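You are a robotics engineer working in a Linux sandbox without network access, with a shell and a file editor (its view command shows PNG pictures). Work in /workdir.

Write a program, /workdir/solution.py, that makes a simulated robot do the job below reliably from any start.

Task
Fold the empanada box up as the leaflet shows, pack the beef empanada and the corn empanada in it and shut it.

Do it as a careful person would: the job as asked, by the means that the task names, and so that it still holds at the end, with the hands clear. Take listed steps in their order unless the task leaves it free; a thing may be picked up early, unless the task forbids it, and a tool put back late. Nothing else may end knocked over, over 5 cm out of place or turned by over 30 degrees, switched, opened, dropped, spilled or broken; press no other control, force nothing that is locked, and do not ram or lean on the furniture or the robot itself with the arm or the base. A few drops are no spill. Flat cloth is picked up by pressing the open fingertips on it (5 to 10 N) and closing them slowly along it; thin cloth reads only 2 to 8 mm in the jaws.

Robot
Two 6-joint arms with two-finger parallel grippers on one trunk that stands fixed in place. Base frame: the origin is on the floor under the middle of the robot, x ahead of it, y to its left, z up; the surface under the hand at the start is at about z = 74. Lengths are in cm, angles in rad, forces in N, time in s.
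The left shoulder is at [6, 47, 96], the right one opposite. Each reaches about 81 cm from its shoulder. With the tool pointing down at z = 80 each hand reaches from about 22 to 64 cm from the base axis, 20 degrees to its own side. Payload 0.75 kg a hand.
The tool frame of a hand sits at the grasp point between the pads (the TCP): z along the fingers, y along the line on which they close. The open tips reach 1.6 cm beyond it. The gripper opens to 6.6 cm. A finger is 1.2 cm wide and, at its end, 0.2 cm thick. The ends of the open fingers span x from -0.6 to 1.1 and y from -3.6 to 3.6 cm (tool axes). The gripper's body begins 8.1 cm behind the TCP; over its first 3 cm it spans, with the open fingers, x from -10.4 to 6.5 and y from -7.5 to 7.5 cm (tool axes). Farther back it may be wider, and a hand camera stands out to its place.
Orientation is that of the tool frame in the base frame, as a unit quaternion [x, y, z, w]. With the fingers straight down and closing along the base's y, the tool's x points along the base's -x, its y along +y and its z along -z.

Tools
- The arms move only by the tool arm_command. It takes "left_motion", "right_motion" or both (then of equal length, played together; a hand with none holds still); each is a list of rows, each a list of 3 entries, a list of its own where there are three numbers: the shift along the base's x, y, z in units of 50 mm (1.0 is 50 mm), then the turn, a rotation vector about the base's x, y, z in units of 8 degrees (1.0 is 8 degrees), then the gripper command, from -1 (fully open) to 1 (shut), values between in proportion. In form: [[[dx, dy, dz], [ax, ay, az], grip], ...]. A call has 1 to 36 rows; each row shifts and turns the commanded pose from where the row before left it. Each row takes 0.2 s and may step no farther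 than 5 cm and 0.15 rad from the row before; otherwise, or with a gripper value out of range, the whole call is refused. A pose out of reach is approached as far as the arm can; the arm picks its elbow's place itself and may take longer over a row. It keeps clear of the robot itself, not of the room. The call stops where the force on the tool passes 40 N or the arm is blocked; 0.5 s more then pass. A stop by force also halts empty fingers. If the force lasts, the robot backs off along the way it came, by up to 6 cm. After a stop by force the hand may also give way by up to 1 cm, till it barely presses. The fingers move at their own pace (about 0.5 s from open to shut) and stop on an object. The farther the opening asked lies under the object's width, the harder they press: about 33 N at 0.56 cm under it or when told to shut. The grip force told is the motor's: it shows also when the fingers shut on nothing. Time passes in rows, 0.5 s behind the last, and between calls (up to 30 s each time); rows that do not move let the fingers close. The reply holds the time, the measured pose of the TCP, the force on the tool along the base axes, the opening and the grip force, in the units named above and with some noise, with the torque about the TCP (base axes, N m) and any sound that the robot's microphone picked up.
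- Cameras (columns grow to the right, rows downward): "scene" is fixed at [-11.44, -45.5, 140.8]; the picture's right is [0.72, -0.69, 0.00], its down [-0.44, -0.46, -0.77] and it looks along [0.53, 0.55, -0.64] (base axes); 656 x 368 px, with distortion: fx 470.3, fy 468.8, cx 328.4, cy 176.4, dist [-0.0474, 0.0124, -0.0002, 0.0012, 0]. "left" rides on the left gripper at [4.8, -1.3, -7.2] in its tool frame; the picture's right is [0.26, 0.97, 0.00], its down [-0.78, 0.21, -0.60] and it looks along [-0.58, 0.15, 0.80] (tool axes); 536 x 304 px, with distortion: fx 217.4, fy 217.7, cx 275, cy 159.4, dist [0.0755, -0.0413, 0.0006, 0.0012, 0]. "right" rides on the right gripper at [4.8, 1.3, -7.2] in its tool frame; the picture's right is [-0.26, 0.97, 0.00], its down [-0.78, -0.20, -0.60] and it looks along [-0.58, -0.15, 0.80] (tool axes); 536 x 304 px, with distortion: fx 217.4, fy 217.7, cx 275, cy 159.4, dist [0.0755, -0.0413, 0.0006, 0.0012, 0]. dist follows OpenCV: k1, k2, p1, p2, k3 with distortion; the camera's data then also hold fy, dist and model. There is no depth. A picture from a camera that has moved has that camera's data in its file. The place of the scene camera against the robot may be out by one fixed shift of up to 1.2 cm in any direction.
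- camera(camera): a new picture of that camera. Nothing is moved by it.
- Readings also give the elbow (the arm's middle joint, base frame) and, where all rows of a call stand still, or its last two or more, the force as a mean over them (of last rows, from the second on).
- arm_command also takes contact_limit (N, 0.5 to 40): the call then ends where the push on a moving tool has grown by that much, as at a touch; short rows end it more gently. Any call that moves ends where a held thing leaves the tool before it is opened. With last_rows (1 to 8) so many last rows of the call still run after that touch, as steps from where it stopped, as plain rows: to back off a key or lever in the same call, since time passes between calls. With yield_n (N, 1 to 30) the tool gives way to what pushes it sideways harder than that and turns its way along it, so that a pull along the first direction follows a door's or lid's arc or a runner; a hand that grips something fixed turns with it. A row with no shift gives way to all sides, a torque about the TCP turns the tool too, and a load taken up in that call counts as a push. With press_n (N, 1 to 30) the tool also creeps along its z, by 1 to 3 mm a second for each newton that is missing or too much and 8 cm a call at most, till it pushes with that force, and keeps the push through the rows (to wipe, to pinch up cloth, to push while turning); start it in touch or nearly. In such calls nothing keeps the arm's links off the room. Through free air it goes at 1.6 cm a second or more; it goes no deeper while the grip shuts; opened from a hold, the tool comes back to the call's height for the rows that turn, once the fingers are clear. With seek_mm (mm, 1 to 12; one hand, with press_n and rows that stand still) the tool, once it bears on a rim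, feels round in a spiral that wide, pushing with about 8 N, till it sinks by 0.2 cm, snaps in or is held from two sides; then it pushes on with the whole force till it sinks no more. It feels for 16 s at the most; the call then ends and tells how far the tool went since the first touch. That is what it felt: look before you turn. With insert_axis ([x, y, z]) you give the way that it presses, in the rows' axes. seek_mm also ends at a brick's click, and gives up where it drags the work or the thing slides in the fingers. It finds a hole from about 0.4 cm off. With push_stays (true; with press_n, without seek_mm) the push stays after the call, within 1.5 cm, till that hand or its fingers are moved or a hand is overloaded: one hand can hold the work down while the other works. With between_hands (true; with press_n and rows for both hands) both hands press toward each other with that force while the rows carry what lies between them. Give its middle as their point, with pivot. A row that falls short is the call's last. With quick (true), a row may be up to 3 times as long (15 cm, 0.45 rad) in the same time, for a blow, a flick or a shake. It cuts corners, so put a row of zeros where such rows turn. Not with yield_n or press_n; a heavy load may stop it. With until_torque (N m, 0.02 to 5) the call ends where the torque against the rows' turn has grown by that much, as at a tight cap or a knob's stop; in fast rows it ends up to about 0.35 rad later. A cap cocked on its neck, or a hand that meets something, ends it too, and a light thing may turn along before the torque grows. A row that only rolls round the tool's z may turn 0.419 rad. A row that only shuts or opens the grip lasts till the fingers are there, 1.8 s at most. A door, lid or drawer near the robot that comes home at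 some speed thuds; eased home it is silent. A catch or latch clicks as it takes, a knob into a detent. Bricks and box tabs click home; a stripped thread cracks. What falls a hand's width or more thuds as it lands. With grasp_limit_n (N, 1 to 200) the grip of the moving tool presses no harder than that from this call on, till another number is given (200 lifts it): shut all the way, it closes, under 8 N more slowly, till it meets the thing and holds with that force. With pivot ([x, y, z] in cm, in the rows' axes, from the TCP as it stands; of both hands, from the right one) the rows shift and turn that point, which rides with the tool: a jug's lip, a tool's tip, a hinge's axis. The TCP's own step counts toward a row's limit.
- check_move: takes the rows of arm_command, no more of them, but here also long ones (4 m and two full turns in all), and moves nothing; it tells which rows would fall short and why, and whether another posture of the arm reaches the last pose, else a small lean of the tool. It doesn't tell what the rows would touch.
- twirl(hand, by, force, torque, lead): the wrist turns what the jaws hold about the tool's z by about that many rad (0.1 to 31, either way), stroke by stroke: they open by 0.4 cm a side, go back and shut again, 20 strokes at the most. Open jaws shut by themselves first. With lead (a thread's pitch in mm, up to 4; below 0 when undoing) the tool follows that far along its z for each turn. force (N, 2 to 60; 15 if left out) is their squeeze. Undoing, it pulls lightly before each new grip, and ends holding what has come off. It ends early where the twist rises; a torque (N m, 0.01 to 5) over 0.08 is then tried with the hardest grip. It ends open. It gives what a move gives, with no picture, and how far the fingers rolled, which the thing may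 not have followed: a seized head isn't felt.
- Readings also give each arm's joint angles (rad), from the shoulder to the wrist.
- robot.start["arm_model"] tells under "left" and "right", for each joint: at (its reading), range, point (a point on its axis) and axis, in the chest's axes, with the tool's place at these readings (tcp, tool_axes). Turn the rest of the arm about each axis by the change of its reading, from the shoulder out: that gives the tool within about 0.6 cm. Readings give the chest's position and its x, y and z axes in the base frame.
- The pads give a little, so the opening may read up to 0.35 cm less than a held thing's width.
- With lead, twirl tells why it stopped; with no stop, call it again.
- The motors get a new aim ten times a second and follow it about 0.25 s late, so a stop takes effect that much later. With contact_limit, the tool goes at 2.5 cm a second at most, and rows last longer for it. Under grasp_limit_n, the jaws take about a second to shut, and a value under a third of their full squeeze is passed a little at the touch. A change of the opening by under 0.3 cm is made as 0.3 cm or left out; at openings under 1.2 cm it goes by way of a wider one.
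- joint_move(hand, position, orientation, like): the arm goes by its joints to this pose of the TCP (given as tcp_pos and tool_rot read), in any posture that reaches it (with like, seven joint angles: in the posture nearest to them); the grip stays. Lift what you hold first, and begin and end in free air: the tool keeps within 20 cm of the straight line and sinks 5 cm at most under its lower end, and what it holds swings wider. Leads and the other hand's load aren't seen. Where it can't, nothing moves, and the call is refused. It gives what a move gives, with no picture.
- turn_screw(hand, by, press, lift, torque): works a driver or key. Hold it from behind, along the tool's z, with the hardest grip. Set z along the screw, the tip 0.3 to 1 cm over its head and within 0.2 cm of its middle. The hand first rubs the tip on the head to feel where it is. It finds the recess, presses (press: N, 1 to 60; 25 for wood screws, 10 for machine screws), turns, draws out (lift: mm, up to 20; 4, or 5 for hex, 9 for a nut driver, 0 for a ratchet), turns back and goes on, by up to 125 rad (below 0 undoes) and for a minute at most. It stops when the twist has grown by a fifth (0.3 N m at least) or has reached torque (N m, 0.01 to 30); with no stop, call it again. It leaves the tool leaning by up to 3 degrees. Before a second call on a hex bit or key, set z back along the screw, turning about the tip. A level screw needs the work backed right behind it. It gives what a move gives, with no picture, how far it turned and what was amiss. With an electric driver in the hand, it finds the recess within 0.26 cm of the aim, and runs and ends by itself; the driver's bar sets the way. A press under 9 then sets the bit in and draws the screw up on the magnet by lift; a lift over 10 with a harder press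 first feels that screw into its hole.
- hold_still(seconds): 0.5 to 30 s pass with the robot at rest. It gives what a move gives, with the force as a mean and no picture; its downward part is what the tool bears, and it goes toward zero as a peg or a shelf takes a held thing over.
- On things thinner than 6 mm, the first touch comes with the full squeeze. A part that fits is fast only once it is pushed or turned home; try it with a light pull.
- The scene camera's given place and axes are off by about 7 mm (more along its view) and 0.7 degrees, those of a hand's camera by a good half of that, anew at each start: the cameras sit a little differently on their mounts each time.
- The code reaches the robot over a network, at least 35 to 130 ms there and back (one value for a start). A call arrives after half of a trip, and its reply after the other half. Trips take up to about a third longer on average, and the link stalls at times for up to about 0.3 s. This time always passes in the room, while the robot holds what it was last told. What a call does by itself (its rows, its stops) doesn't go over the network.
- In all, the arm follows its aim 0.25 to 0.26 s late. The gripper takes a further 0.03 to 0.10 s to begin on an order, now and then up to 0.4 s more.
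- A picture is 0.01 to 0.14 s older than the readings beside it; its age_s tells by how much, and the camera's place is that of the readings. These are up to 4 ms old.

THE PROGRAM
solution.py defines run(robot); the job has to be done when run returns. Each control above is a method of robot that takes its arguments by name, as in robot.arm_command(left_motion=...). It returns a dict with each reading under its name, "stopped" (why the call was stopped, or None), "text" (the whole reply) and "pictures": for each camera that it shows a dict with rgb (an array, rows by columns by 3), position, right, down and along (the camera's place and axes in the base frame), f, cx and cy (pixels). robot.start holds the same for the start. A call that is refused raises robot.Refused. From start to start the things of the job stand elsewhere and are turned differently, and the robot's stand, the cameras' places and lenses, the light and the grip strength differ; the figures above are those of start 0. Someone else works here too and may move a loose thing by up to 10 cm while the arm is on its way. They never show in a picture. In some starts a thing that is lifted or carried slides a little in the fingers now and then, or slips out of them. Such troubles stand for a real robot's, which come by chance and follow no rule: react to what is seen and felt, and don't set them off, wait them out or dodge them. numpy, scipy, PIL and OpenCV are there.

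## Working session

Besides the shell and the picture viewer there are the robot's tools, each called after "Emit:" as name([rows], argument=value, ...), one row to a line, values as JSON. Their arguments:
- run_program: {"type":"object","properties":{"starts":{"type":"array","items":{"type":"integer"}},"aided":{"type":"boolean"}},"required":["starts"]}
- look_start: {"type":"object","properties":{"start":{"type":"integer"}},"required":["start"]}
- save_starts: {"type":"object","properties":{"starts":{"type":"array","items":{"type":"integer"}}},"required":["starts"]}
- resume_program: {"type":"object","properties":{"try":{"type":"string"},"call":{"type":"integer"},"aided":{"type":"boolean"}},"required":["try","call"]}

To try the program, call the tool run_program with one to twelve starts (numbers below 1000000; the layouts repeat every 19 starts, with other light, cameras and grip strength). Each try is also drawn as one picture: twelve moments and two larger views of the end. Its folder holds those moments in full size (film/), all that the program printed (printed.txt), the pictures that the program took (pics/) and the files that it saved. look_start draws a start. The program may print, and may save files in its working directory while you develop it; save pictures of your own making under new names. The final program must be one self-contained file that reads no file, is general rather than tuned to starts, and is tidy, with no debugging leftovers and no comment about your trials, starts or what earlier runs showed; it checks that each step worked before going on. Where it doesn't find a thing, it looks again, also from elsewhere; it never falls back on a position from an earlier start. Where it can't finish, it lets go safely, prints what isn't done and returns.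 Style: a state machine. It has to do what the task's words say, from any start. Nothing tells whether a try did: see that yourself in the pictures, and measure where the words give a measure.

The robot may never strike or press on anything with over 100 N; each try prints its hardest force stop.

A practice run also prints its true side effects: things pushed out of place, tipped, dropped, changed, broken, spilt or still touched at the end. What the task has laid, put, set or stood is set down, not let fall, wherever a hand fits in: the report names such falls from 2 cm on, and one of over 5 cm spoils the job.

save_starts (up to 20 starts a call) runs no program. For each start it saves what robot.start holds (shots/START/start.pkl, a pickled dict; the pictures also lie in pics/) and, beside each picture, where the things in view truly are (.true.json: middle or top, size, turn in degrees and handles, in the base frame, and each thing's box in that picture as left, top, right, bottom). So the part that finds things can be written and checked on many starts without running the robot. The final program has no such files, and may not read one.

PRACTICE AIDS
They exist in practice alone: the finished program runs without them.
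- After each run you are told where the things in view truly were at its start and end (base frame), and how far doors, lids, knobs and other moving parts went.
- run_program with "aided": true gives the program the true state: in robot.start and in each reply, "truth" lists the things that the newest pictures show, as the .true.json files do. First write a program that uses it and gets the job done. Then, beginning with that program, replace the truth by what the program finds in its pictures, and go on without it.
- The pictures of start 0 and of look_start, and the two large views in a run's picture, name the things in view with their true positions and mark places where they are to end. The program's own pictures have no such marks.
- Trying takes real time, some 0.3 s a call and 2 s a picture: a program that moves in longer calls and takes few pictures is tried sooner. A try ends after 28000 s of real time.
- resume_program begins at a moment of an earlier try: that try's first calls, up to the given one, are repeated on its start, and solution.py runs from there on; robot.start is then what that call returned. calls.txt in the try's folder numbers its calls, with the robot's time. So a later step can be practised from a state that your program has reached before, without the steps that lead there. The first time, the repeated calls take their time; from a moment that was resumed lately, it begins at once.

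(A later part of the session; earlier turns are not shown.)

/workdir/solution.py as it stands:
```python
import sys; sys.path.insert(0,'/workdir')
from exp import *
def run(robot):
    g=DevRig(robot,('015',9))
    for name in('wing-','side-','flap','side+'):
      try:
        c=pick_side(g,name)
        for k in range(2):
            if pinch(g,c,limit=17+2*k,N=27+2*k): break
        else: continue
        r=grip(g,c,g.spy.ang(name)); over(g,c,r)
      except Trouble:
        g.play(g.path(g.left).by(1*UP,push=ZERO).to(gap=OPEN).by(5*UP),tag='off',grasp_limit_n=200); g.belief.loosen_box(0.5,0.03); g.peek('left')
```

```bash
cd /workdir && cat src/a_geom.py && cat src/c_motion.py
```

```text
import cv2
import numpy as np
from scipy.spatial.transform import Rotation

# ---------------------------------------------------------------- geometry (cm, rad, N)

TABLE = 74.0
rad, deg, norm = np.radians, np.degrees, np.linalg.norm


def vec(*values):
    return np.array(values[0] if len(values) == 1 else values, float)


EX, EY, UP = np.eye(3)
ZERO = np.zeros(3)


def turn(rotvec):
    return Rotation.from_rotvec(rotvec).as_matrix()


def rotvec(matrix):
    return Rotation.from_matrix(matrix).as_rotvec()


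def turn_z(angle):
    return turn(np.multiply.outer(angle, UP))


def turn_y(angle):
    return turn(np.multiply.outer(angle, EY))


def wrap(angle):
    return (angle + np.pi) % (2 * np.pi) - np.pi


def unit(v):
    return v / (norm(v, axis=-1, keepdims=True) + 1e-12)


def apply(matrices, vectors):
    return np.einsum('...ij,...j->...i', matrices, vectors)


def tool_axes(along, closing):
    """Tool orientation with the fingers along `along`, closing as near to `closing` as can be."""
    z = unit(vec(along))
    y = unit(closing - z * np.dot(closing, z))
    return np.column_stack([np.cross(y, z), y, z])


def leaning(toward, degrees):
    """Direction of fingers that point down and, by so many degrees, toward a level direction."""
    return np.sin(rad(degrees)) * unit(vec(toward)) - np.cos(rad(degrees)) * UP


# ---------------------------------------------------------------- the arms

SIGN = {'left': -1.0, 'right': 1.0}
UPPER_ARM, FOREARM, HAND_LENGTH, ELBOW_BEND = 30.586, 30.0, 19.98, 0.1962
JOINT_LOW = vec(-3.0, -1.75, 0.1, -2.9, 0.2, -2.98)
JOINT_HIGH = vec(3.0, 1.19, 3.0, 2.9, 2.15, 2.98)
JOINT_STIFFNESS = vec(50, 265, 227, 78, 37, 10.4)
OPEN = 6.6
TIP = vec(0.35, 0, 1.78)


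def finger(side, gap=OPEN):
    """The end of one finger's inner face in the tool frame."""
    return TIP + side * gap / 2 * EY


def shoulder(hand):
    return vec(6.01, -47 * SIGN[hand], 96.0)


def linkage(hand, q):
    """Tool position and orientation, and a point and the direction of each joint's axis."""
    s, base = SIGN[hand], shoulder(hand)
    waist = turn_z(s * q[0])
    elbow = base + waist @ turn_y(q[1] + ELBOW_BEND)[:, 2] * UPPER_ARM
    forearm = waist @ turn_y(q[1] + q[2])
    wrist = elbow + forearm[:, 2] * FOREARM
    rolled = forearm @ turn_z(s * q[3])
    tool = rolled @ turn_y(q[4]) @ turn_z(s * q[5])
    points = vec(base, base, elbow, wrist, wrist, wrist)
    axes = vec(s * UP, waist[:, 1], waist[:, 1], s * forearm[:, 2], rolled[:, 1], s * tool[:, 2])
    return wrist + tool[:, 2] * HAND_LENGTH, tool, points, axes


def inverse(hand, p, R):
    """Joint angles for tool poses (any number of them); NaN where the wrist is out of reach."""
    s = SIGN[hand]
    w = p - R[..., 2] * HAND_LENGTH - shoulder(hand)
    heading, level = np.arctan2(w[..., 1], w[..., 0]), np.hypot(w[..., 0], w[..., 1])
    span, slope = np.hypot(level, w[..., 2]), np.arctan2(level, w[..., 2])
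    with np.errstate(invalid='ignore'):
        upper = slope - np.arccos((UPPER_ARM**2 + span**2 - FOREARM**2) / (2 * UPPER_ARM * span))
        fore = slope + np.arccos((FOREARM**2 + span**2 - UPPER_ARM**2) / (2 * FOREARM * span))
    c, n = np.cos(heading)[..., None], np.sin(heading)[..., None]
    outward, across = c * R[..., 0, :] + n * R[..., 1, :], c * R[..., 1, :] - n * R[..., 0, :]
    c, n = np.cos(fore)[..., None], np.sin(fore)[..., None]
    normal, along = c * outward - n * R[..., 2, :], n * outward + c * R[..., 2, :]
    return np.stack([s * heading, upper - ELBOW_BEND, fore - upper + ELBOW_BEND,
                     s * np.arctan2(across[..., 2], normal[..., 2]),
                     np.arccos(np.clip(along[..., 2], -1, 1)),
                     s * np.arctan2(along[..., 1], -along[..., 0])], -1)


def joint_margin(q):
    return np.nan_to_num(np.minimum(q - JOINT_LOW, JOINT_HIGH - q), nan=-1).min(-1)


def gravity_torques(hand, q):
    _, tool, points, axes = linkage(hand, q)
    base, elbow, wrist = points[0], points[2], points[3]
    masses = ((0.79, base + 0.7 * (elbow - base), 2), (0.73, elbow + 0.6 * (wrist - elbow), 3),
              (0.85, wrist + 7.5 * tool[:, 2], 6))
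    torques = np.zeros(6)
    for mass, centre, n in masses:
        torques[:n] += mass * 0.0981 * (np.cross(centre - points[:n], -UP) * axes[:n]).sum(1)
    return torques


# ---------------------------------------------------------------- the box
# Box frame: origin on the table under the floor's middle, y from the front wall to the lid.
# Panels that come in pairs end in '+' or '-', by the sign of their x.

HALF = 0.15


def both_halves(half):
    return half + [(-x, y) for x, y in half[::-1]]


def blank_panels():
    """Each panel's parent, a point of its hinge, the way out from the hinge, and its flat outline."""
    panels = {
        'floor': (None, (0, 0), (0, 0), both_halves([(8.15, -7.65), (8.15, 7.65)])),
        'front': ('floor', (0, -7.65), (0, -1), both_halves([(8.15, -12.15), (8.15, -7.65)])),
        'top': ('front', (0, -12.15), (0, -1), both_halves([(7.8, -12.85), (7.8, -12.15)])),
        'inner': ('top', (0, -12.85), (0, -1), both_halves([(7.53, -17.17), (7.8, -12.85)])),
        'back': ('floor', (0, 7.65), (0, 1), both_halves([(8.15, 7.65), (8.15, 12.15)])),
        'lid': ('back', (0, 12.15), (0, 1), both_halves([(7.72, 12.15), (7.72, 26.45)])),
        'flap': ('lid', (0, 26.45), (0, 1), both_halves([(7.12, 26.45), (5.97, 30.03)]))}
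    for s, end in ((1, '+'), (-1, '-')):
        pairs = {
            'side': ('floor', (8.15, 0), (1, 0), [(8.15, -7.32), (12.62, -7.32), (12.62, 7.32), (8.15, 7.32)]),
            'front ear': ('side' + end, (10.4, -7.32), (0, -1),
                          [(8.35, -7.32), (8.35, -13.14), (11.4, -13.14), (12.4, -11.3), (12.4, -7.32)]),
            'back ear': ('side' + end, (10.4, 7.32), (0, 1),
                         [(8.35, 7.32), (12.45, 7.32), (12.45, 10.5), (11.4, 12.4), (8.35, 12.4)]),
            'wing': ('lid', (7.72, 20.5), (1, 0), [(7.72, 12.58), (9.45, 13.65), (10.55, 15.15),
                                                   (11.37, 16.75), (11.37, 24.25), (7.72, 25.75)])}
        for name, (parent, hinge, out, outline) in pairs.items():
            panels[name + end] = (parent, (s * hinge[0], hinge[1]), (s * out[0], out[1]),
                                  [(s * x, y) for x, y in outline[::s]])
    return panels


PANELS = blank_panels()
NAMES = list(PANELS)
INDEX = {name: i for i, name in enumerate(NAMES)}
COUNT = len(NAMES)
PARENT = [INDEX.get(PANELS[name][0], -1) for name in NAMES]
HINGE = vec([[*PANELS[name][1], HALF] for name in NAMES])
OUT = vec([[*PANELS[name][2], 0] for name in NAMES])
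AXIS = np.cross(OUT, UP)
OUTLINE = [vec(PANELS[name][3]) for name in NAMES]
WIDTH = vec([((OUTLINE[i] - HINGE[i, :2]) @ OUT[i, :2]).max() for i in range(COUNT)])


def ancestors(i):
    return [i] + ancestors(PARENT[i]) if i > 0 else []


MOVED_BY = np.array([[j in ancestors(i) for j in range(COUNT)] for i in range(COUNT)])


def panel_frames(angles):
    """Each panel's turn and shift from its flat place, in the box frame."""
    R, t = turn(AXIS * angles[:, None]), np.zeros((COUNT, 3))
    for i in range(1, COUNT):
        k = PARENT[i]
        R[i] = R[k] @ R[i]
        t[i] = R[k] @ HINGE[i] + t[k] - R[i] @ HINGE[i]
    return R, t


def beyond_outline(outline, xy):
    """How far points lie outside a convex, anticlockwise outline (negative inside)."""
    edges = np.roll(outline, -1, 0) - outline
    normals = unit(np.column_stack([edges[:, 1], -edges[:, 0]]))
    return (xy @ normals.T - (outline * normals).sum(1)).max(-1)


def first_panel(frames, eye, rays, skip=None):
    """The first panel that each ray meets (-1 for none), and how far along the ray."""
    nearest, panel = np.full(len(rays), np.inf), np.full(len(rays), -1)
    for i, (R, t) in enumerate(zip(*frames)):
        origin, d = (eye - t) @ R, rays @ R
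        s = (HALF - origin[2]) / np.where(np.abs(d[:, 2]) < 1e-9, 1e-9, d[:, 2])
        hit = (s > 0) & (s < nearest) & (beyond_outline(OUTLINE[i], origin[:2] + s[:, None] * d[:, :2]) < 0)
        if skip is not None:
            hit &= skip != i
        nearest[hit], panel[hit] = s[hit], i
    return panel, nearest


def edge_samples(spacing=0.55):
    """Points along all panel edges: panel, hinge there (-1 on a cut edge), place, direction, way out."""
    rows = []
    for i, outline in enumerate(OUTLINE):
        joined = [j for j in range(COUNT) if i == PARENT[j] or j == PARENT[i]]
        for a, b in zip(outline, np.roll(outline, -1, 0)):
            along, n = unit(b - a), max(1, int(norm(b - a) / spacing))
            out = vec(along[1], -along[0])
            for p in a + np.outer((np.arange(n) + 0.5) / n, b - a):
                hinges = [max(i, j) for j in joined if beyond_outline(OUTLINE[j], p + 0.05 * out) < 0]
                rows.append((i, hinges[0] if hinges else -1, *p, HALF, *along, 0, *out, 0))
    rows = vec(rows)
    return rows[:, 0].astype(int), rows[:, 1].astype(int), rows[:, 2:5], rows[:, 5:8], rows[:, 8:11]


EDGE_PANEL, EDGE_HINGE, EDGE_POINT, EDGE_ALONG, EDGE_OUT = edge_samples()


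# ---------------------------------------------------------------- moving

class Trouble(Exception):
    """A step did not go as it should."""


class Path:
    """True tool poses, one per row, each with a jaw gap and the force that the tool is to exert."""

    def __init__(self, arm, origin=ZERO, axes=np.eye(3)):
        self.arm, self.origin, self.axes, self.keys = arm, origin, axes, []
        p, R = arm.aim()
        self.p, self.R = (p - origin) @ axes, axes.T @ R
        self.gap, self.push, self.pivot = arm.gap, arm.push @ axes, arm.pivot

    def put(self, point, R, pivot=None, gap=None, push=None):
        """One row that puts `pivot` (tool frame), where the push acts, at `point`."""
        self.pivot = self.pivot if pivot is None else pivot
        self.gap = self.gap if gap is None else gap
        self.push = self.push if push is None else vec(push)
        self.p, self.R = point - R @ self.pivot, R
        self.keys.append((self.origin + self.axes @ self.p, self.axes @ R, self.gap,
                          self.axes @ self.push, self.pivot))
        return self

    def to(self, point=None, R=None, pivot=None, gap=None, push=None, step=2.5, twist=0.1, rows=1):
        """A straight line of the pivot, with an even turn and an even change of the push."""
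        pivot = self.pivot if pivot is None else pivot
        start, axes, force = self.p + self.R @ pivot, self.R, self.push
        shift = ZERO if point is None else point - start
        rotation = ZERO if R is None else rotvec(R @ axes.T)
        more = ZERO if push is None else vec(push) - force
        rows = int(np.ceil(max(rows, norm(shift) / step, norm(rotation) / twist)))
        for share in np.arange(1, rows + 1) / rows:
            self.put(start + share * shift, turn(share * rotation) @ axes, pivot, gap, force + share * more)
        return self

    def by(self, shift, **options):
        return self.to(self.p + self.R @ self.pivot + shift, **options)


class Arm:
    """Turns true poses into rows, making up for the joints' friction, sag and softness."""

    def __init__(self, hand, belief):
        self.hand, self.belief = hand, belief
        self.gap, self.push, self.pivot = OPEN, ZERO, TIP

    def read(self, reply):
        self.read_p = vec(reply[self.hand + '_tcp_pos'])
        self.read_R = Rotation.from_quat(reply[self.hand + '_tool_rot']).as_matrix()
        self.q = inverse(self.hand, self.read_p, self.read_R)
        listed = np.delete(vec(reply[self.hand + '_joint angles']), 2)
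        if not np.abs(self.q - listed).max() < 0.02:
            self.q = listed
        self.opening = reply[self.hand + '_opening']

    def pose(self):
        return self.belief.tool(self.hand, self.q)

    def point(self, pivot=TIP):
        p, R = self.pose()
        return p + R @ pivot

    def aim(self):
        return self.belief.tool(self.hand, self.aim_q)

    def lag(self, q):
        """How far the joints sag, and how far friction holds them back."""
        weight = gravity_torques(self.hand, q)
        return (-weight * vec(0, 0.0029, 0.0024, 0.013, 0.027, 0),
                vec(0.0045, 0.003 + 0.0013 * abs(weight[1]), 0.0075, 0.0025, 0.0018, 0.004))

    def settle(self, commanded=None):
        """Aim at where the arm now is; `commanded` is the pose that the robot holds, if that has changed."""
        self.commanded = self.commanded if commanded is None else commanded
        self.aim_q, self.push = self.q, ZERO
        sag, band = self.lag(self.q)
        lead = np.nan_to_num(inverse(self.hand, *self.commanded) - self.q) - sag
        self.friction = np.clip(lead / band, -1, 1)
        self.rest = lead - band * self.friction

    def row(self, p, R, gap, push, pivot):
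        """Shift and turn of the commanded pose that bring the tool to this true pose with this push."""
        q = self.belief.joints(self.hand, p, R)
        moved = q - self.aim_q
        self.friction = np.clip(self.friction + moved / 0.001, -1, 1)
        self.rest = self.rest * np.exp(-np.abs(moved) / 0.02)
        sag, band = self.lag(q)
        p, R, points, axes = linkage(self.hand, q)
        torques = np.cross(axes, p + R @ pivot - points) @ push / 100
        p, R = linkage(self.hand, q + sag + band * self.friction + self.rest + torques / JOINT_STIFFNESS)[:2]
        shift, rotation = p - self.commanded[0], rotvec(R @ self.commanded[1].T)
        self.commanded, self.aim_q, self.gap, self.push, self.pivot = (p, R), q, gap, push, pivot
        return shift, rotation, 1 - 2 * gap / OPEN


class Rig:
    """The robot's two arms and three cameras."""

    def __init__(self, robot):
        self.robot, self.belief = robot, Belief()
        self.arms = {hand: Arm(hand, self.belief) for hand in SIGN}
        self.left, self.right = self.arms['left'], self.arms['right']
        self.read(robot.start)
        for arm in self.arms.values():
            arm.settle((arm.read_p, arm.read_R))

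    def read(self, reply):
        self.reply = reply
        for arm in self.arms.values():
            arm.read(reply)

    def view(self, camera, picture=None):
        view = View(picture or self.robot.camera(camera=camera)['pictures'][camera])
        view.camera = camera
        if camera in self.arms:
            arm = self.arms[camera]
            view.joints, view.mount = arm.q, (arm.read_R.T @ view.R, (view.t - arm.read_p) @ arm.read_R)
        return view

    def path(self, arm):
        """A new path for this arm, in the box frame."""
        origin, axes = self.belief.box()
        return Path(arm, vec(*origin[:2], TABLE), turn_z(self.belief.mean[Belief.BOX[5]]))

    def play(self, *paths, **options):
        """Play paths together; raises Trouble where one is out of reach or is cut short."""
        length = max(len(path.keys) for path in paths)
        for path in paths:
            path.keys += path.keys[-1:] * (length - len(path.keys))
            q = self.belief.joints(path.arm.hand, *(vec([key[k] for key in path.keys]) for k in (0, 1)), sag=False)
            if joint_margin(q).min() < -0.03:
                raise Trouble(f'out of the {path.arm.hand} arm\'s reach')
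        rows = {path.arm.hand + '_motion': [] for path in paths}
        for keys in zip(*(path.keys for path in paths)):
            steps = [path.arm.row(*key) for path, key in zip(paths, keys)]
            parts = 1 + int(max(max(norm(shift) / 4.8, norm(rotation) / 0.143) for shift, rotation, _ in steps))
            for motion, (shift, rotation, grip) in zip(rows.values(), steps):
                motion += [[(shift / 5 / parts).tolist(), (deg(rotation) / 8 / parts).tolist(), float(grip)]] * parts
        for first in range(0, len(motion), 36):
            self.read(self.robot.arm_command(**{k: v[first:first + 36] for k, v in rows.items()}, **options))
            if self.reply['stopped'] or 'out of reach' in self.reply['text']:
                for arm in self.arms.values() if self.reply['stopped'] else [path.arm for path in paths]:
                    arm.settle((arm.read_p, arm.read_R))
                raise Trouble(self.reply['stopped'] or 'a move fell short')

    def jump(self, arm, q):
        """A move by the joints through free air, which also fixes the commanded pose."""
        p, R = linkage(arm.hand, q)[:2]
        self.read(self.robot.joint_move(hand=arm.hand, position=p.tolist(), like=np.insert(q, 2, 0).tolist(),
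                                        orientation=Rotation.from_matrix(R).as_quat().tolist()))
        arm.settle((p, R))
```

```bash
cd /workdir && cat src/b_vision.py && cat devtools.py && cat mock.py && cat ll mont.py vis0.py
```

```text
# ---------------------------------------------------------------- seeing

OUTLINE_EDGE, CUT_EDGE, CREASE = 0, 1, 2


class View:
    """An undistorted picture with its colour features and the camera's given pose."""

    def __init__(self, picture):
        u, _, v = np.linalg.svd(np.column_stack([picture[k] for k in ('right', 'down', 'along')]))
        self.R, self.t = u @ v, vec(picture['position'])
        self.focal = vec(picture['f'], picture.get('fy', picture['f']))
        self.centre = vec(picture['cx'], picture['cy'])
        matrix = np.column_stack([np.diag([*self.focal, 1])[:, :2], [*self.centre, 1]])
        self.rgb = cv2.undistort(picture['rgb'], matrix, vec(picture.get('dist', [0] * 5))).astype(np.float32)
        self.size = vec(self.rgb.shape[1::-1])
        log = np.log(cv2.GaussianBlur(self.rgb, (0, 0), 0.6) + 6)
        self.pink = log @ np.float32([0.6, -1, 0.4])
        self.light = log.mean(-1)
        self.brown = log[..., 0] - log[..., 2]
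        self.features = np.dstack([self.pink, self.light, self.brown])
        self.dark = min(4.3, np.percentile(self.light, 75) - 0.8)
        self.split = self.card_table_split()

    def card_table_split(self):
        """The pinkness halfway between the green table's and the card's."""
        split, pink = -0.062, self.pink[(self.light > self.dark + 0.3) & (self.brown < 0.45)]
        for _ in range(3):
            near = pink[np.abs(pink - split) < 0.1]
            table, card = near[near < split], near[near > split]
            if min(len(table), len(card)) > 1500:
                split = np.clip((np.median(table) + np.median(card)) / 2, -0.095, -0.03)
        return split

    def project(self, points, R, t):
        c = (points - t) @ R
        return self.centre + self.focal * c[..., :2] / np.maximum(c[..., 2:], 0.3), c[..., 2]

    def rays(self, pixels, R):
        return np.column_stack([(pixels - self.centre) / self.focal, np.ones(len(pixels))]) @ R.T

    def sample(self, image, pixels):
        """Image values at these pixels; NaN outside the picture."""
        grid = np.clip(pixels, -9, 9999).astype(np.float32).reshape(len(pixels), -1, 2)
        values = cv2.remap(image, grid, None, cv2.INTER_LINEAR, borderValue=(np.nan,) * 4)
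        return values.reshape(pixels.shape[:-1] + image.shape[2:])

    def edge_geometry(self, points, along, outward, R, t):
        """Pixels and picture normals of edge points, and how they move along these with the point."""
        pixels, depth = self.project(points, R, t)
        tangent = unit(self.project(points + 0.02 * along, R, t)[0] - pixels)
        normal = np.column_stack([-tangent[:, 1], tangent[:, 0]])
        away = self.project(points + 0.02 * outward, R, t)[0] - pixels
        normal *= np.sign((normal * away).sum(1) + 1e-12)[:, None]
        gain = normal * self.focal / depth[:, None]
        gain = np.column_stack([gain, -(gain * (pixels - self.centre) / self.focal).sum(1)]) @ R.T
        return pixels, normal, gain


class Marks:
    """The box's edges that a camera at R, t (box frame) should see, and their derivatives."""

    def __init__(self, view, R, t, angles):
        frames = panel_frames(angles)
        axes = frames[0][EDGE_PANEL]
        points = apply(axes, EDGE_POINT) + frames[1][EDGE_PANEL]
        along, out, normal = apply(axes, EDGE_ALONG), apply(axes, EDGE_OUT), axes[:, :, 2]
        distance, ray = norm(points - t, axis=1), unit(points - t)
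        pixel_size = distance / view.focal[0]
        aside = unit(np.cross(ray, along))
        aside *= np.sign((aside * out).sum(1) + 1e-9)[:, None]
        pixels, depth = view.project(points, R, t)
        _, other = first_panel(frames, t, ray, EDGE_PANEL)
        seen = ((depth > 2) & (pixels > 4).all(1) & (pixels < view.size - 5).all(1)
                & (np.abs((ray * along).sum(1)) < 0.97) & (other > distance - 0.35))
        corner = points + normal * HALF * np.sign((aside * normal).sum(1))[:, None]
        face = points - normal * HALF * np.sign((ray * normal).sum(1))[:, None]
        on_card = first_panel(frames, t, corner + 2.5 * aside * pixel_size[:, None] - t)[0] >= 0
        outline = seen & ~on_card
        cut = (seen & on_card & (EDGE_HINGE < 0) & (-(ray * out).sum(1) * 2 * HALF > 1.2 * pixel_size)
               & (points[:, 2] > 0.6))
        crease = (seen & on_card & (EDGE_HINGE == EDGE_PANEL) & (np.abs(angles[EDGE_PANEL]) < 0.12)
                  & (np.abs((ray * normal).sum(1)) > 0.3) & ~MOVED_BY[EDGE_PANEL, INDEX['front']])
        chosen = np.concatenate([np.flatnonzero(mask) for mask in (outline, cut, crease)])
        points = np.concatenate([corner[outline], points[cut], face[crease]])
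        self.kind = np.repeat([OUTLINE_EDGE, CUT_EDGE, CREASE], [outline.sum(), cut.sum(), crease.sum()])
        self.panel = EDGE_PANEL[chosen]
        self.pixels, self.normal, gain = view.edge_geometry(points, along[chosen], aside[chosen], R, t)
        pivots, hinge_axes = apply(frames[0], HINGE) + frames[1], apply(frames[0], AXIS)
        by_hinge = np.einsum('nk,njk->nj', gain, np.cross(hinge_axes, points[:, None] - pivots))
        self.jacobian = np.column_stack([-gain, -np.cross(points - t, gain), by_hinge * MOVED_BY[self.panel]])
        self.view = view

    def responses(self, reach):
        """How well each mark's kind of edge shows at each offset along its normal, and where it is hidden."""
        view, pad = self.view, 6
        steps = np.arange(-reach - pad, reach + pad + 1)
        tangent = self.normal[:, ::-1] * [1, -1]
        pixels = (self.pixels[:, None, None] + steps[:, None, None] * self.normal[:, None, None]
                  + vec(-2, 0, 2)[:, None] * tangent[:, None, None])
        values = view.sample(view.features, pixels)
        dark = ~(values[..., 1].min(2) > view.dark)
        pink, light, brown = np.moveaxis(np.nan_to_num(values.mean(2)), -1, 0)

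        def at(profile, *offsets):
            return np.mean([profile[:, pad + k:profile.shape[1] - pad + k] for k in offsets], 0)

        def cardlike(pinkness):
            return np.clip((pinkness - view.split) / 0.03 + 0.5, 0, 1)

        outline = ((at(pink, -1, -2) - at(pink, 1, 2)) / 0.05
                   * cardlike(at(pink, -2, -3)) * (1 - cardlike(at(pink, 3, 4))))
        cut = (at(brown, -1, 0, 0, 1) - np.maximum(at(brown, 4), at(brown, -4))) / 0.06
        crease = ((np.minimum(at(light, 4, 5), at(light, -4, -5)) - at(light, -1, 0, 0, 1)) / 0.03
                  * cardlike(at(pink, 0)))
        hidden = at(dark, -5, -3, 3, 5) > 0
        return np.choose(self.kind[:, None], [outline, cut, crease]) * ~hidden, hidden

    def search(self, reach):
        """Find each mark's edge within `reach` pixels; sets its offset and weight."""
        response, hidden = self.responses(reach + 1)
        steps, middle = np.arange(-reach, reach + 1), response[:, 1:-1]
        peak = (middle >= response[:, :-2]) & (middle > response[:, 2:]) & (middle > 0.6)
        score = peak * (np.minimum(middle, 1.5) * np.exp(-1.4 * (steps / reach)**2) + 0.01 * middle)
        best, n = score.argmax(1), np.arange(len(score))
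        a, b, c = (response[n, best + k] for k in range(3))
        self.offset = (steps[best] + 0.5 * (a - c) / np.minimum(a - 2 * b + c, -1e-6)
                       - 0.9 * (self.kind == OUTLINE_EDGE))
        self.weight = (score[n, best] > 0) * np.clip(b / 1.5, 0, 1) * vec(1, 0.7, 0.7)[self.kind]
        self.hidden = hidden[:, reach + 1]


def robust_step(jacobian, offset, weight, scale, prior_information, prior_offset):
    """One robust least-squares step, and the information that the measurements carry."""
    step = np.zeros(jacobian.shape[1])
    for width in (2, 1, 1, 1, 1):
        w = weight / (1 + ((offset - jacobian @ step) / (scale * width))**2) / (2 * scale)**2
        information = jacobian.T @ (jacobian * w[:, None])
        step = np.linalg.solve(information + prior_information,
                               jacobian.T @ (w * offset) - prior_information @ prior_offset)
    return step, information


def fit_box(view, R, t, angles, covariance, start=None, reaches=(24, 16, 10, 6, 4, 3, 3)):
    """Change of the camera's pose (box frame) and of the hinges that lays the model on the picture."""
    prior = np.linalg.inv(covariance)
    change = np.zeros(len(prior)) if start is None else start.copy()
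    for reach in reaches:
        marks = Marks(view, turn(change[3:6]) @ R, t + change[:3], angles + change[6:])
        if len(marks.kind) < 10:
            return None
        marks.search(reach)
        step, information = robust_step(marks.jacobian, marks.offset, marks.weight, max(0.7, reach / 5),
                                        prior, change)
        change += step
    marks.matched = (marks.weight > 0) & (np.abs(marks.offset - marks.jacobian @ step) < 1.8)
    return change, np.linalg.inv(information + prior), marks


def fit_mount(view, R, t):
    """Shift and turn of a hand camera from its given pose R, t (tool frame), from the open fingertips."""
    corners = vec([-0.49, 3.35, 0.07], [-0.08, 3.28, 1.67], [0.91, 3.3, 1.67], [1.48, 3.3, 0.07])
    shares = np.linspace(0.15, 0.85, 6)[:, None]
    points = np.concatenate([a + (b - a) * shares for a, b in zip(corners, corners[1:])])
    along = np.repeat(np.diff(corners, axis=0), len(shares), 0)
    outward = np.cross(along, EY)
    points, along, outward = (np.concatenate([v, v * [1, -1, 1]]) for v in (points, along, outward))
    prior, change, grey = np.diag(vec([0.3] * 3 + [0.004] * 3)**-2), np.zeros(6), view.rgb.mean(-1)
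    for reach in (22, 14, 8, 4, 3):
        pixels, normal, gain = view.edge_geometry(points, along, outward, turn(change[3:]) @ R, t + change[:3])
        steps = np.arange(-reach - 2, reach + 3)
        profile = np.nan_to_num(view.sample(grey, pixels[:, None] + steps[:, None] * normal[:, None]))
        rise = (profile[:, 3:-1] - profile[:, 1:-3]) * (profile[:, 4:] + 8 > 1.35 * (profile[:, :-4] + 8))
        rise *= profile[:, :-4] < 95
        best, n = np.clip(rise.argmax(1), 1, 2 * reach - 1), np.arange(len(rise))
        a, b, c = (rise[n, best + k] for k in (-1, 0, 1))
        offset = best - reach + np.clip(0.5 * (a - c) / np.minimum(a - 2 * b + c, -1e-6), -1, 1)
        jacobian = np.column_stack([-gain, -np.cross(points - t - change[:3], gain)])
        step, information = robust_step(jacobian, offset, (b > 12) * 1.0, max(0.6, reach / 5), prior, change)
        change += step
    matched = (b > 12) & (np.abs(offset - jacobian @ step) < 1.2)
    return (change, np.linalg.inv(information + prior)) if matched.sum() >= 28 else None


class Belief:
    """A Kalman filter over the arms' and cameras' errors, the box's pose and its hinge angles."""

    ARM = {'left': 0, 'right': 22}
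    OFFSETS, SAG, BASE, MOUNT = np.arange(6), np.arange(6, 10), np.arange(10, 16), np.arange(16, 22)
    SCENE, BOX, HINGES = np.arange(44, 50), np.arange(50, 56), np.arange(56, 56 + COUNT)
    PICTURE_NOISE = np.diag(vec([0.08] * 3 + [0.004] * 3 + [0.002] * COUNT)**2)

    def __init__(self):
        arm = ([0.02] * 3 + [0.06] * 3 + [0.001, 0.002, 0.015, 0.015]
               + [0.4] * 3 + [0.008] * 3 + [0.3] * 3 + [0.004] * 3)
        self.spread = np.diag(vec(2 * arm + [0.9] * 3 + [0.009] * 3 + [1e-3] * (6 + COUNT))**2)
        self.mean = np.zeros(len(self.spread))
        self.mean[self.BOX[2]] = TABLE

    @property
    def angles(self):
        return self.mean[self.HINGES]

    def angle(self, name):
        return deg(self.angles[INDEX[name]])

    def box(self, state=None):
        """The box frame's origin and axes."""
        x, y, z, roll, pitch, yaw = (self.mean if state is None else state)[self.BOX]
        return vec(x, y, z), turn_z(yaw) @ turn(vec(roll, pitch, 0))

    def reset(self, indices, mean, deviation):
        self.mean[indices] = mean
        self.spread[indices, :] = self.spread[:, indices] = 0
        self.spread[indices, indices] = np.square(deviation)

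    def expect_box(self, x, y, yaw, shift, twist):
        self.reset(self.BOX, [x, y, TABLE, 0, 0, yaw], [shift, shift, 0.01, 0.002, 0.002, twist])

    def loosen_box(self, shift, twist):
        self.expect_box(*self.mean[self.BOX[[0, 1, 5]]], shift, twist)

    def expect_angle(self, name, degrees, deviation):
        self.reset(self.HINGES[[INDEX[name]]], rad(degrees), rad(deviation))

    def joint_errors(self, hand, q, state):
        sag = np.concatenate([[0], state[self.ARM[hand] + self.SAG], [0]])
        return state[self.ARM[hand] + self.OFFSETS] + sag * gravity_torques(hand, q)

    def tool(self, hand, q, state=None):
        """Where the tool truly is at these joint readings."""
        state = self.mean if state is None else state
        base = state[self.ARM[hand] + self.BASE]
        p, R = linkage(hand, q + self.joint_errors(hand, q, state))[:2]
        return shoulder(hand) + base[:3] + turn(base[3:]) @ (p - shoulder(hand)), turn(base[3:]) @ R

    def joints(self, hand, p, R, sag=True):
        """The joint readings that truly put the tool there."""
        base = self.mean[self.ARM[hand] + self.BASE]
        q = inverse(hand, shoulder(hand) + (p - shoulder(hand) - base[:3]) @ turn(base[3:]), turn(-base[3:]) @ R)
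        if sag and np.isfinite(q).all():
            return q - self.joint_errors(hand, q, self.mean)
        return q - self.mean[self.ARM[hand] + self.OFFSETS]

    def camera(self, view, state=None):
        """The true axes and place of the camera that took this view."""
        state = self.mean if state is None else state
        if view.camera == 'scene':
            return turn(state[self.SCENE[3:]]) @ view.R, view.t + state[self.SCENE[:3]]
        p, R = self.tool(view.camera, view.joints, state)
        mount = state[self.ARM[view.camera] + self.MOUNT]
        return R @ turn(mount[3:]) @ view.mount[0], p + R @ (view.mount[1] + mount[:3])

    def camera_on_box(self, view, state=None):
        (R, t), (origin, axes) = self.camera(view, state), self.box(state)
        return axes.T @ R, (t - origin) @ axes

    def prediction(self, view):
        """The camera's pose in the box frame, and the derivatives and covariance of it and the hinges."""
        R, t = self.camera_on_box(view)
        jacobian = np.zeros((6 + COUNT, len(self.mean)))
        jacobian[6:, self.HINGES] = np.eye(COUNT)
        own = self.SCENE if view.camera == 'scene' else self.ARM[view.camera] + np.arange(22)
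        for k in (*own, *self.BOX):
            state = self.mean.copy()
            state[k] += 1e-5
            R2, t2 = self.camera_on_box(view, state)
            jacobian[:6, k] = np.concatenate([t2 - t, rotvec(R2 @ R.T)]) / 1e-5
        return R, t, jacobian, jacobian @ self.spread @ jacobian.T + self.PICTURE_NOISE

    def absorb(self, jacobian, before, change, after):
        """Take in a fit that moved a prediction by `change` and narrowed it from `before` to `after`."""
        gain = self.spread @ jacobian.T @ np.linalg.inv(before)
        self.mean = self.mean + gain @ change
        spread = self.spread - gain @ (before - after) @ gain.T
        self.spread = (spread + spread.T) / 2

    def calibrate_mount(self, view):
        fit = fit_mount(view, *view.mount)
        if fit is not None:
            indices = self.ARM[view.camera] + self.MOUNT
            self.mean[indices] = fit[0]
            self.spread[np.ix_(indices, indices)] = fit[1]
        return fit is not None
"development only: logging, snapshots, truth"
import sys,os,glob,pickle,types,time,re
def load(parts=None):
    m=types.ModuleType('sol'); sys.modules['sol']=m
    for f in sorted(glob.glob('/workdir/src/[a-y]_*.py')): exec(compile(open(f).read(),f,'exec'),m.__dict__)
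    return m
S=load(); globals().update({k:v for k,v in S.__dict__.items() if not k.startswith('__')})
TN={'front':'front wall','top':'wall top','inner':'inner wall','back':'back wall','lid':'lid','flap':'lid flap','side+':'right side','side-':'left side','front ear+':'right front ear','front ear-':'left front ear','back ear+':'right back ear','back ear-':'left back ear','wing+':'right lid wing','wing-':'left lid wing'}
SH={'front':'F','top':'T','inner':'I','back':'B','lid':'L','flap':'Fl','side+':'S+','side-':'S-','front ear+':'Ef+','front ear-':'Ef-','back ear+':'Eb+','back ear-':'Eb-','wing+':'W+','wing-':'W-'}
r1=lambda x,n=1:np.round(np.asarray(x,float),n).tolist()
class Spy:
    "wraps the robot: counts calls, keeps the newest truth, logs"
    def __init__(s,robot,n=0): s._r=robot; s.n=n; s.start=robot.start; s.Refused=robot.Refused; s.T={}; s.last={}; s.t=0; s.f=open('log.txt','w'); s.note(robot.start); s.tag=''; s.t=0
    def note(s,r):
        s.fresh={t['name']:t for t in r.get('truth',[]) or []}; s.T.update(s.fresh); s.t=r.get('time_s',s.t)
    def log(s,*a): print(*a,file=s.f,flush=True)
    def ang(s,n): return s.T.get('empanada box '+TN[n],{}).get('now',0)
    def pose(s): b=s.T['empanada box']; return b['centre'][0],b['centre'][1],rad(b['yaw'])
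    def state(s,names=None):
        b=s.fresh.get('empanada box'); o=f"{b['centre'][0]},{b['centre'][1]},{b['yaw']:.0f}"+(f" z{b['centre'][2]-74.15:.1f}" if b['centre'][2]>74.25 else '')+(f" t{b['tilt']}" if b['tilt'] else '') if b else 'box?'
        last=s.last; now={n:(lambda a:round(a,1) if abs(a)<6 and abs(a)>0.45 else round(a))(s.fresh['empanada box '+t]['now']) for n,t in TN.items() if 'empanada box '+t in s.fresh}
        s.last={**last,**now}; return o+' '+' '.join(f'{SH[n]}={a}' for n,a in now.items() if a!=last.get(n,0))
    def __getattr__(s,k):
        def call(**kw):
            r=getattr(s._r,k)(**kw); s.n+=1; s.note(r); return r
        return call
def sheet(ims,cols,path='/workdir/v/a.png'):
    h,w=ims[0].shape[:2]; ims=[cv2.resize(i,(w,h)) for i in ims]
    while len(ims)%cols: ims.append(np.zeros_like(ims[0]))
    cv2.imwrite(path,np.vstack([np.hstack(ims[i:i+cols]) for i in range(0,len(ims),cols)]))
def draw(view,m,sc=1):
    im=cv2.resize(view.rgb[...,::-1].astype(np.uint8),None,fx=sc,fy=sc,interpolation=cv2.INTER_CUBIC)
    if m is not None:
        for uv,k,ok,h in zip(m.pixels,m.kind,m.matched,m.hidden):
            if ok or not h: cv2.circle(im,tuple(np.round((uv+0.5)*sc-0.5).astype(int).tolist()),1,[(0,255,0),(255,255,0),(255,0,255)][k] if ok else (0,0,255),-1)
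    return im
class DevRig(Rig):
    def __init__(s,robot,resume=None):
        s.spy=Spy(robot,resume[1] if resume else 0); super().__init__(s.spy); s.snaps={}; s.log=s.spy.log; s.rec=[]
        if resume:
            s.snaps={k:v for k,v in pickle.load(open(glob.glob(f'/workdir/runs/{resume[0]}_*')[0]+'/snaps.pkl','rb')).items() if k<=resume[1]}
            s.belief,s.arms,s.spy.T,s.mem=pickle.loads(s.snaps[max(s.snaps)]); s.left,s.right=s.arms['left'],s.arms['right']; s.read(robot.start)
        else: s.mem={}
    def snap(s): s.snaps[s.spy.n]=pickle.dumps((s.belief,s.arms,s.spy.T,s.mem)); pickle.dump(s.snaps,open('snaps.pkl','wb'))
    def play(s,*paths,tag='',**kw):
        err=None
        try: super().play(*paths,**kw)
        except Trouble as e: err=e
        o=f'{s.spy.n} {tag or sys._getframe(1).f_code.co_name}'
        for p in paths:
            a=p.arm; P,R=a.pose(); P2,R2=a.aim(); e=(P+R@a.pivot-P2-R2@a.pivot)@p.axes
            o+=f" |{a.hand[0]} e{r1(e,2)} {deg(norm(rotvec(R@R2.T))):.1f} F{r1(vec(s.reply[a.hand+'_ft_force'])@p.axes,0)}".replace('.0,',',').replace('.0]',']').replace(', ',',')+(f" o{a.opening}/{s.reply[a.hand+'_finger_force']:.0f}" if a.opening<6.5 and a.opening>0.03 else '')
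        ex=[l for l in s.reply['text'].split('\n') if l and not l.startswith(('time_s','left_','right_','chest','left joints','right joints','stops so far'))]
        s.log(o,'|',s.spy.state(),*ex,*([f'TROUBLE {err}'] if err else [])); s.snap()
        if err: raise err
    def jump(s,*a): super().jump(*a); s.snap()
    def view(s,camera,picture=None):
        if picture is None:
            picture=s.robot.camera(camera=camera)['pictures'][camera]
        v=super().view(camera,picture); v.n=s.spy.n
        pickle.dump(dict(pic=picture,camera=camera,joints=getattr(v,'joints',None),mount=getattr(v,'mount',None),belief=s.belief,truth=s.spy.fresh,T=s.spy.T),open(f'v{v.n:03d}_{camera}.pkl','wb'))
        cv2.imwrite(f'p{v.n:03d}_{camera}.png',picture['rgb'][:,:,::-1]); s.snap(); return v
    def aided_angles(s,dev=3):
        for n in TN: s.belief.expect_angle(n,s.spy.ang(n),dev if abs(s.spy.ang(n))>1.5 else 0.5)
    def peek(s,camera,absorb=True,aided=True):
        v=s.view(camera); b=s.belief
        if aided: s.aided_angles()
        R,t,J,C=b.prediction(v); f=fit_box(v,R,t,b.angles,C)
        if f is None: s.log(v.n,'no fit'); return
        m=f[2]; cv2.imwrite(f'p{v.n:03d}_{camera}.png',draw(v,m)); q=m.matched.sum()/max(1,(~m.hidden).sum())
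        if absorb and q>0.5: b.absorb(J,C,f[0],f[1])
        s.log(v.n,'look',camera,f'{m.matched.sum()}/{(~m.hidden).sum()} d',r1(f[0][:3],2),r1(deg(f[0][3:6])),'sd',r1(np.sqrt(np.diag(f[1]))[:3],2),'box',r1(b.mean[b.BOX[:2]]),f'{deg(b.mean[b.BOX[5]]):.1f}','|',s.spy.state(),'|',' '.join(f'{SH[n]}~{b.angle(n):.0f}' for n in TN if abs(b.angle(n)-s.spy.ang(n))>3)); s.snap(); return f
"kinematic stand-in for the robot, only to catch crashes: python3 mock.py START [angles]"
import sys,os,runpy,copy; sys.path.insert(0,'/workdir')
from devtools import *
import vis0
class Mock:
    class Refused(Exception): pass
    def __init__(s,i,ang={}):
        s.start=pickle.load(open(f'/workdir/shots/{i}/start.pkl','rb')); s.th={t['name']:t for t in vis0.startthings(i)}
        for n,t in TN.items(): s.th.setdefault('empanada box '+t,dict(name='empanada box '+t))['now']=ang.get(n,0)
        s.ang=rad(vec([ang.get(n,0) for n in NAMES])); s.start['truth']=list(s.th.values()); s.r={k:v for k,v in s.start.items() if k!='pictures'}; s.r['text']=''
        s.c={h:(vec(s.r[h+'_tcp_pos']),Rotation.from_quat(s.r[h+'_tool_rot']).as_matrix()) for h in SIGN}; s.c0=dict(s.c); s.rows=0
    def reply(s):
        for h,(p,R) in s.c.items():
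            s.r[h+'_tcp_pos']=p.tolist(); s.r[h+'_tool_rot']=Rotation.from_matrix(R).as_quat().tolist(); s.r[h+'_joint angles']=np.insert(inverse(h,p,R),2,0).tolist()
        return copy.deepcopy(s.r)
    lim=200
    def arm_command(s,**k):
        s.lim=k.get('grasp_limit_n',s.lim)
        for h in SIGN:
            rows=k.get(h+'_motion') or []; assert len(rows)<=36
            for d,w,g in rows:
                assert norm(d)<=1 and norm(w)*rad(8)<=0.15 and -1<=g<=1,(d,w,g)
                s.c[h]=(s.c[h][0]+5*vec(d),turn(vec(w)*rad(8))@s.c[h][1]); s.r[h+'_opening']=max(0.3,3.3*(1-g)) if s.lim>100 or g<0.99 else 5.9; s.rows+=1
        return s.reply()
    def hold_still(s,seconds): return s.reply()
    def joint_move(s,hand,position,orientation,like): s.c[hand]=(vec(position),Rotation.from_quat(orientation).as_matrix()); return s.reply()
    def camera(s,camera):
        p=dict(s.start['pictures'][camera]); v=View(p); R,t=v.R,v.t
        if camera in SIGN:
            (p0,R0),(p1,R1)=s.c0[camera],s.c[camera]; R=R1@R0.T@R; t=p1+R1@R0.T@(t-p0)
        w,h=v.size.astype(int); uv=np.stack(np.meshgrid(np.arange(0,w,2)+.5,np.arange(0,h,2)+.5),-1).reshape(-1,2); b=s.th['empanada box']; B=turn_z(rad(b['yaw']))
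        who,_=first_panel(panel_frames(s.ang),(t-vec(*b['centre'][:2],74))@B,v.rays(uv,B.T@R))
        im=np.where((who>=0).reshape(h//2,w//2,1),np.uint8([160,152,138]),np.uint8([135,155,122]))
        p.update(rgb=cv2.resize(im,(w,h)),dist=np.zeros(5),position=t,right=R[:,0],down=R[:,1],along=R[:,2]); return dict(s.reply(),pictures={camera:p})
if __name__=='__main__':
    os.makedirs('/tmp/mock',exist_ok=True); os.chdir('/tmp/mock'); m=Mock(int(sys.argv[1]),eval(sys.argv[2]) if len(sys.argv)>2 else {})
    runpy.run_path('/workdir/solution.py')['run'](m); print('mock ok',m.rows*0.2,'s')
#!/bin/bash
d=$(ls -d /workdir/runs/${2:-}* | tail -1); echo $d; tail -n ${1:-200} $d/log.txt | cut -c1-230; tail -5 $d/printed.txt
import sys,glob,cv2,numpy as np
d=sorted(glob.glob('/workdir/runs/*'))[-1] if sys.argv[1]=='last' else glob.glob(f'/workdir/runs/{sys.argv[1]}*')[0]
pat=sys.argv[2] if len(sys.argv)>2 else ''
cols=int(sys.argv[3]) if len(sys.argv)>3 else 3
sc=float(sys.argv[4]) if len(sys.argv)>4 else 1
fs=sorted(glob.glob(d+'/p[0-9]*.png'))
import re
fs=[f for f in fs if re.search(pat,f.split('/')[-1])]
ims=[]
for f in fs:
    m=cv2.resize(cv2.imread(f),(int(536*sc),int(304*sc)),interpolation=cv2.INTER_CUBIC if sc>1 else cv2.INTER_AREA); cv2.putText(m,f.split('/')[-1][1:-4],(3,15),0,0.55,(0,255,255),1); ims.append(m)
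while len(ims)%cols: ims.append(np.zeros_like(ims[0]))
cv2.imwrite('/workdir/v/a.png',np.vstack([np.hstack(ims[i:i+cols]) for i in range(0,len(ims),cols)])); print(d,len(fs))
import numpy as np, cv2, pickle, json, glob
from kin import *
A=lambda x:np.array(x,float)
def camR(p):
    R=np.c_[p['right'],p['down'],p['along']]; u,_,v=np.linalg.svd(R); return u@v
def project(p,X,R=None,t=None):
    R=camR(p) if R is None else R; t=A(p['position']) if t is None else t
    c=(X-t)@R; z=np.maximum(c[...,2],1e-3); x=c[...,0]/z; y=c[...,1]/z; r=x*x+y*y; k1,k2,p1,p2,k3=p['dist']
    f=1+r*(k1+r*(k2+r*k3)); uv=np.stack([p['cx']+p['f']*(x*f+2*p1*x*y+p2*(r+2*x*x)),p['cy']+p['fy']*(y*f+p1*(r+2*y*y)+2*p2*x*y)],-1)
    uv[(r>2.3)|(c[...,2]<0.5)]=-1e4
    return uv
REF={'lid flap':(0,28.26),'lid':(0,19.3),'back wall':(0,9.92),'front wall':(0,-9.92),'left side':(-10.42,0),'right side':(10.42,0),'inner wall':(0,-15.07),'wall top':(0,-12.5),'left front ear':(-10.39,-10.18),'right front ear':(10.39,-10.18),'left back ear':(-10.39,9.85),'right back ear':(10.39,9.85),'left lid wing':(-9.42,19.6),'right lid wing':(9.42,19.6)}
def truepose(things):
    T={t['name']:t for t in things}; a=[(0,0)];b=[T['empanada box']['centre'][:2]]
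    for k,v in REF.items():
        if 'empanada box '+k in T: a.append(v); b.append(T['empanada box '+k]['centre'][:2])
    a,b=A(a),A(b); a0,b0=a-a.mean(0),b-b.mean(0); y=np.arctan2((a0[:,0]*b0[:,1]-a0[:,1]*b0[:,0]).sum(),(a0*b0).sum())
    return np.r_[b.mean(0)-Rz(y)[:2,:2]@a.mean(0),74],y
def startthings(i):
    return [t for f in glob.glob(f'/workdir/shots/{i}/pics/*.true.json') for t in json.load(open(f))['things']]
```

Emit:
resume_program(try="015_start18", call=9, aided=true)

```text
start 18: the program ran to its end; ended at 158 s after 80 calls; force stops 1, the hardest at 40 N; side effects: none; picture: runs/018_start18/film.png
truly, at the start (base frame, cm): empanada box middle [38.2, 20.7, 74.1], turned -20.0 degrees; beef empanada middle [32.7, -26.9, 76.1], turned 78.0 degrees; empanada box inside top [38.3, 20.9, 74.3], turned -20.0 degrees; corn empanada middle [42.2, -30.1, 76.1], turned 63.0 degrees; serving board middle [37.4, -28.5, 74.4], turned 71.0 degrees; empanada box front wall middle [34.8, 11.4, 74.1], turned to -0.0 degrees (shut 90.0, open 0.0); empanada box left front ear middle [25.0, 14.7, 74.1], turned to -0.0 degrees (shut 90.0, open 0.0); empanada box wall top middle [33.9, 8.9, 74.1], turned to -0.0 degrees (shut 90.0, open 0.0); empanada box left side middle [28.4, 24.3, 74.1], turned to 0.0 degrees (shut 90.0, open 0.0); empanada box inner wall middle [33.1, 6.5, 74.1], turned to 0.0 degrees (shut 90.0, open 0.0); empanada box right front ear middle [44.5, 7.6, 74.1], turned to -0.0 degrees (shut 90.0, open 0.0); empanada box right side middle [48.0, 17.1, 74.1], turned to 0.0 degrees (shut 90.0, open 0.0); empanada box back wall middle [41.6, 30.0, 74.1], turned to -0.0 degrees (shut 90.0, open 0.0); empanada box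 left back ear middle [31.9, 33.5, 74.1], turned to 0.0 degrees (shut 90.0, open 0.0); empanada box right back ear middle [51.4, 26.4, 74.1], turned to 0.0 degrees (shut 90.0, open 0.0); empanada box lid middle [44.9, 38.8, 74.1], turned to 0.0 degrees (shut 90.0, open 0.0)
truly, at the end (base frame, cm): empanada box middle [40.5, 19.3, 74.2], turned -21.0 degrees; beef empanada middle [32.7, -26.9, 76.1], turned 78.0 degrees; empanada box inside top [40.6, 19.4, 74.3], turned -21.0 degrees; corn empanada middle [42.2, -30.1, 76.1], turned 63.0 degrees; empanada box right side middle [50.3, 15.6, 74.2], turned to 0.4 degrees (shut 90.0, open 0.0); empanada box right back ear middle [53.7, 24.9, 74.2], turned to 0.1 degrees (shut 90.0, open 0.0); empanada box right front ear middle [46.7, 6.1, 74.2], turned to 0.0 degrees (shut 90.0, open 0.0); empanada box back wall middle [44.0, 28.6, 74.2], turned to -0.0 degrees (shut 90.0, open 0.0); empanada box front wall middle [37.0, 10.0, 74.2], turned to 0.0 degrees (shut 90.0, open 0.0); empanada box wall top middle [36.1, 7.5, 74.2], turned to 0.0 degrees (shut 90.0, open 0.0); empanada box inner wall middle [35.2, 5.2, 74.2], turned to 0.0 degrees (shut 90.0, open 0.0); empanada box right lid wing middle [56.2, 34.3, 74.2], turned to 0.1 degrees (shut 90.0, open 0.0); empanada box left side middle [30.8, 22.9, 74.2], turned to 0.0 degrees (shut 90.0, open 0.0); empanada box lid middle [47.3, 37.4, 74.1], turned to 0.0 degrees (shut 90.0, open 0.0); empanada box left back ear middle [34.3, 32.1, 74.2], turned to 0.5 degrees (shut 90.0, open 0.0); empanada box left front ear middle [27.2, 13.4, 74.2], turned to 0.5 degrees (shut 90.0, open 0.0)
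truly, parts that move: empanada box front wall turns from 90 (shut) to 0 (open) degrees: -0 at the start, -0 to 0.1 on the way, 0 at the end; empanada box left front ear turns from 90 (shut) to 0 (open) degrees: -0 at the start, -0 to 0.5 on the way, 0.5 at the end; empanada box wall top turns from 90 (shut) to 0 (open) degrees: -0 at the start, -0 to -0 on the way, 0 at the end; empanada box left side turns from 90 (shut) to 0 (open) degrees: 0 at the start, 0 to 7.3 on the way, 0 at the end; empanada box inner wall turns from 90 (shut) to 0 (open) degrees: 0 at the start, 0 to 0 on the way, 0 at the end; empanada box right front ear turns from 90 (shut) to 0 (open) degrees: -0 at the start, -0 to 0.1 on the way, 0 at the end; empanada box right side turns from 90 (shut) to 0 (open) degrees: 0 at the start, 0 to 0.7 on the way, 0.4 at the end; empanada box back wall turns from 90 (shut) to 0 (open) degrees: -0 at the start, -0.1 to 0.1 on the way, -0 at the end
```

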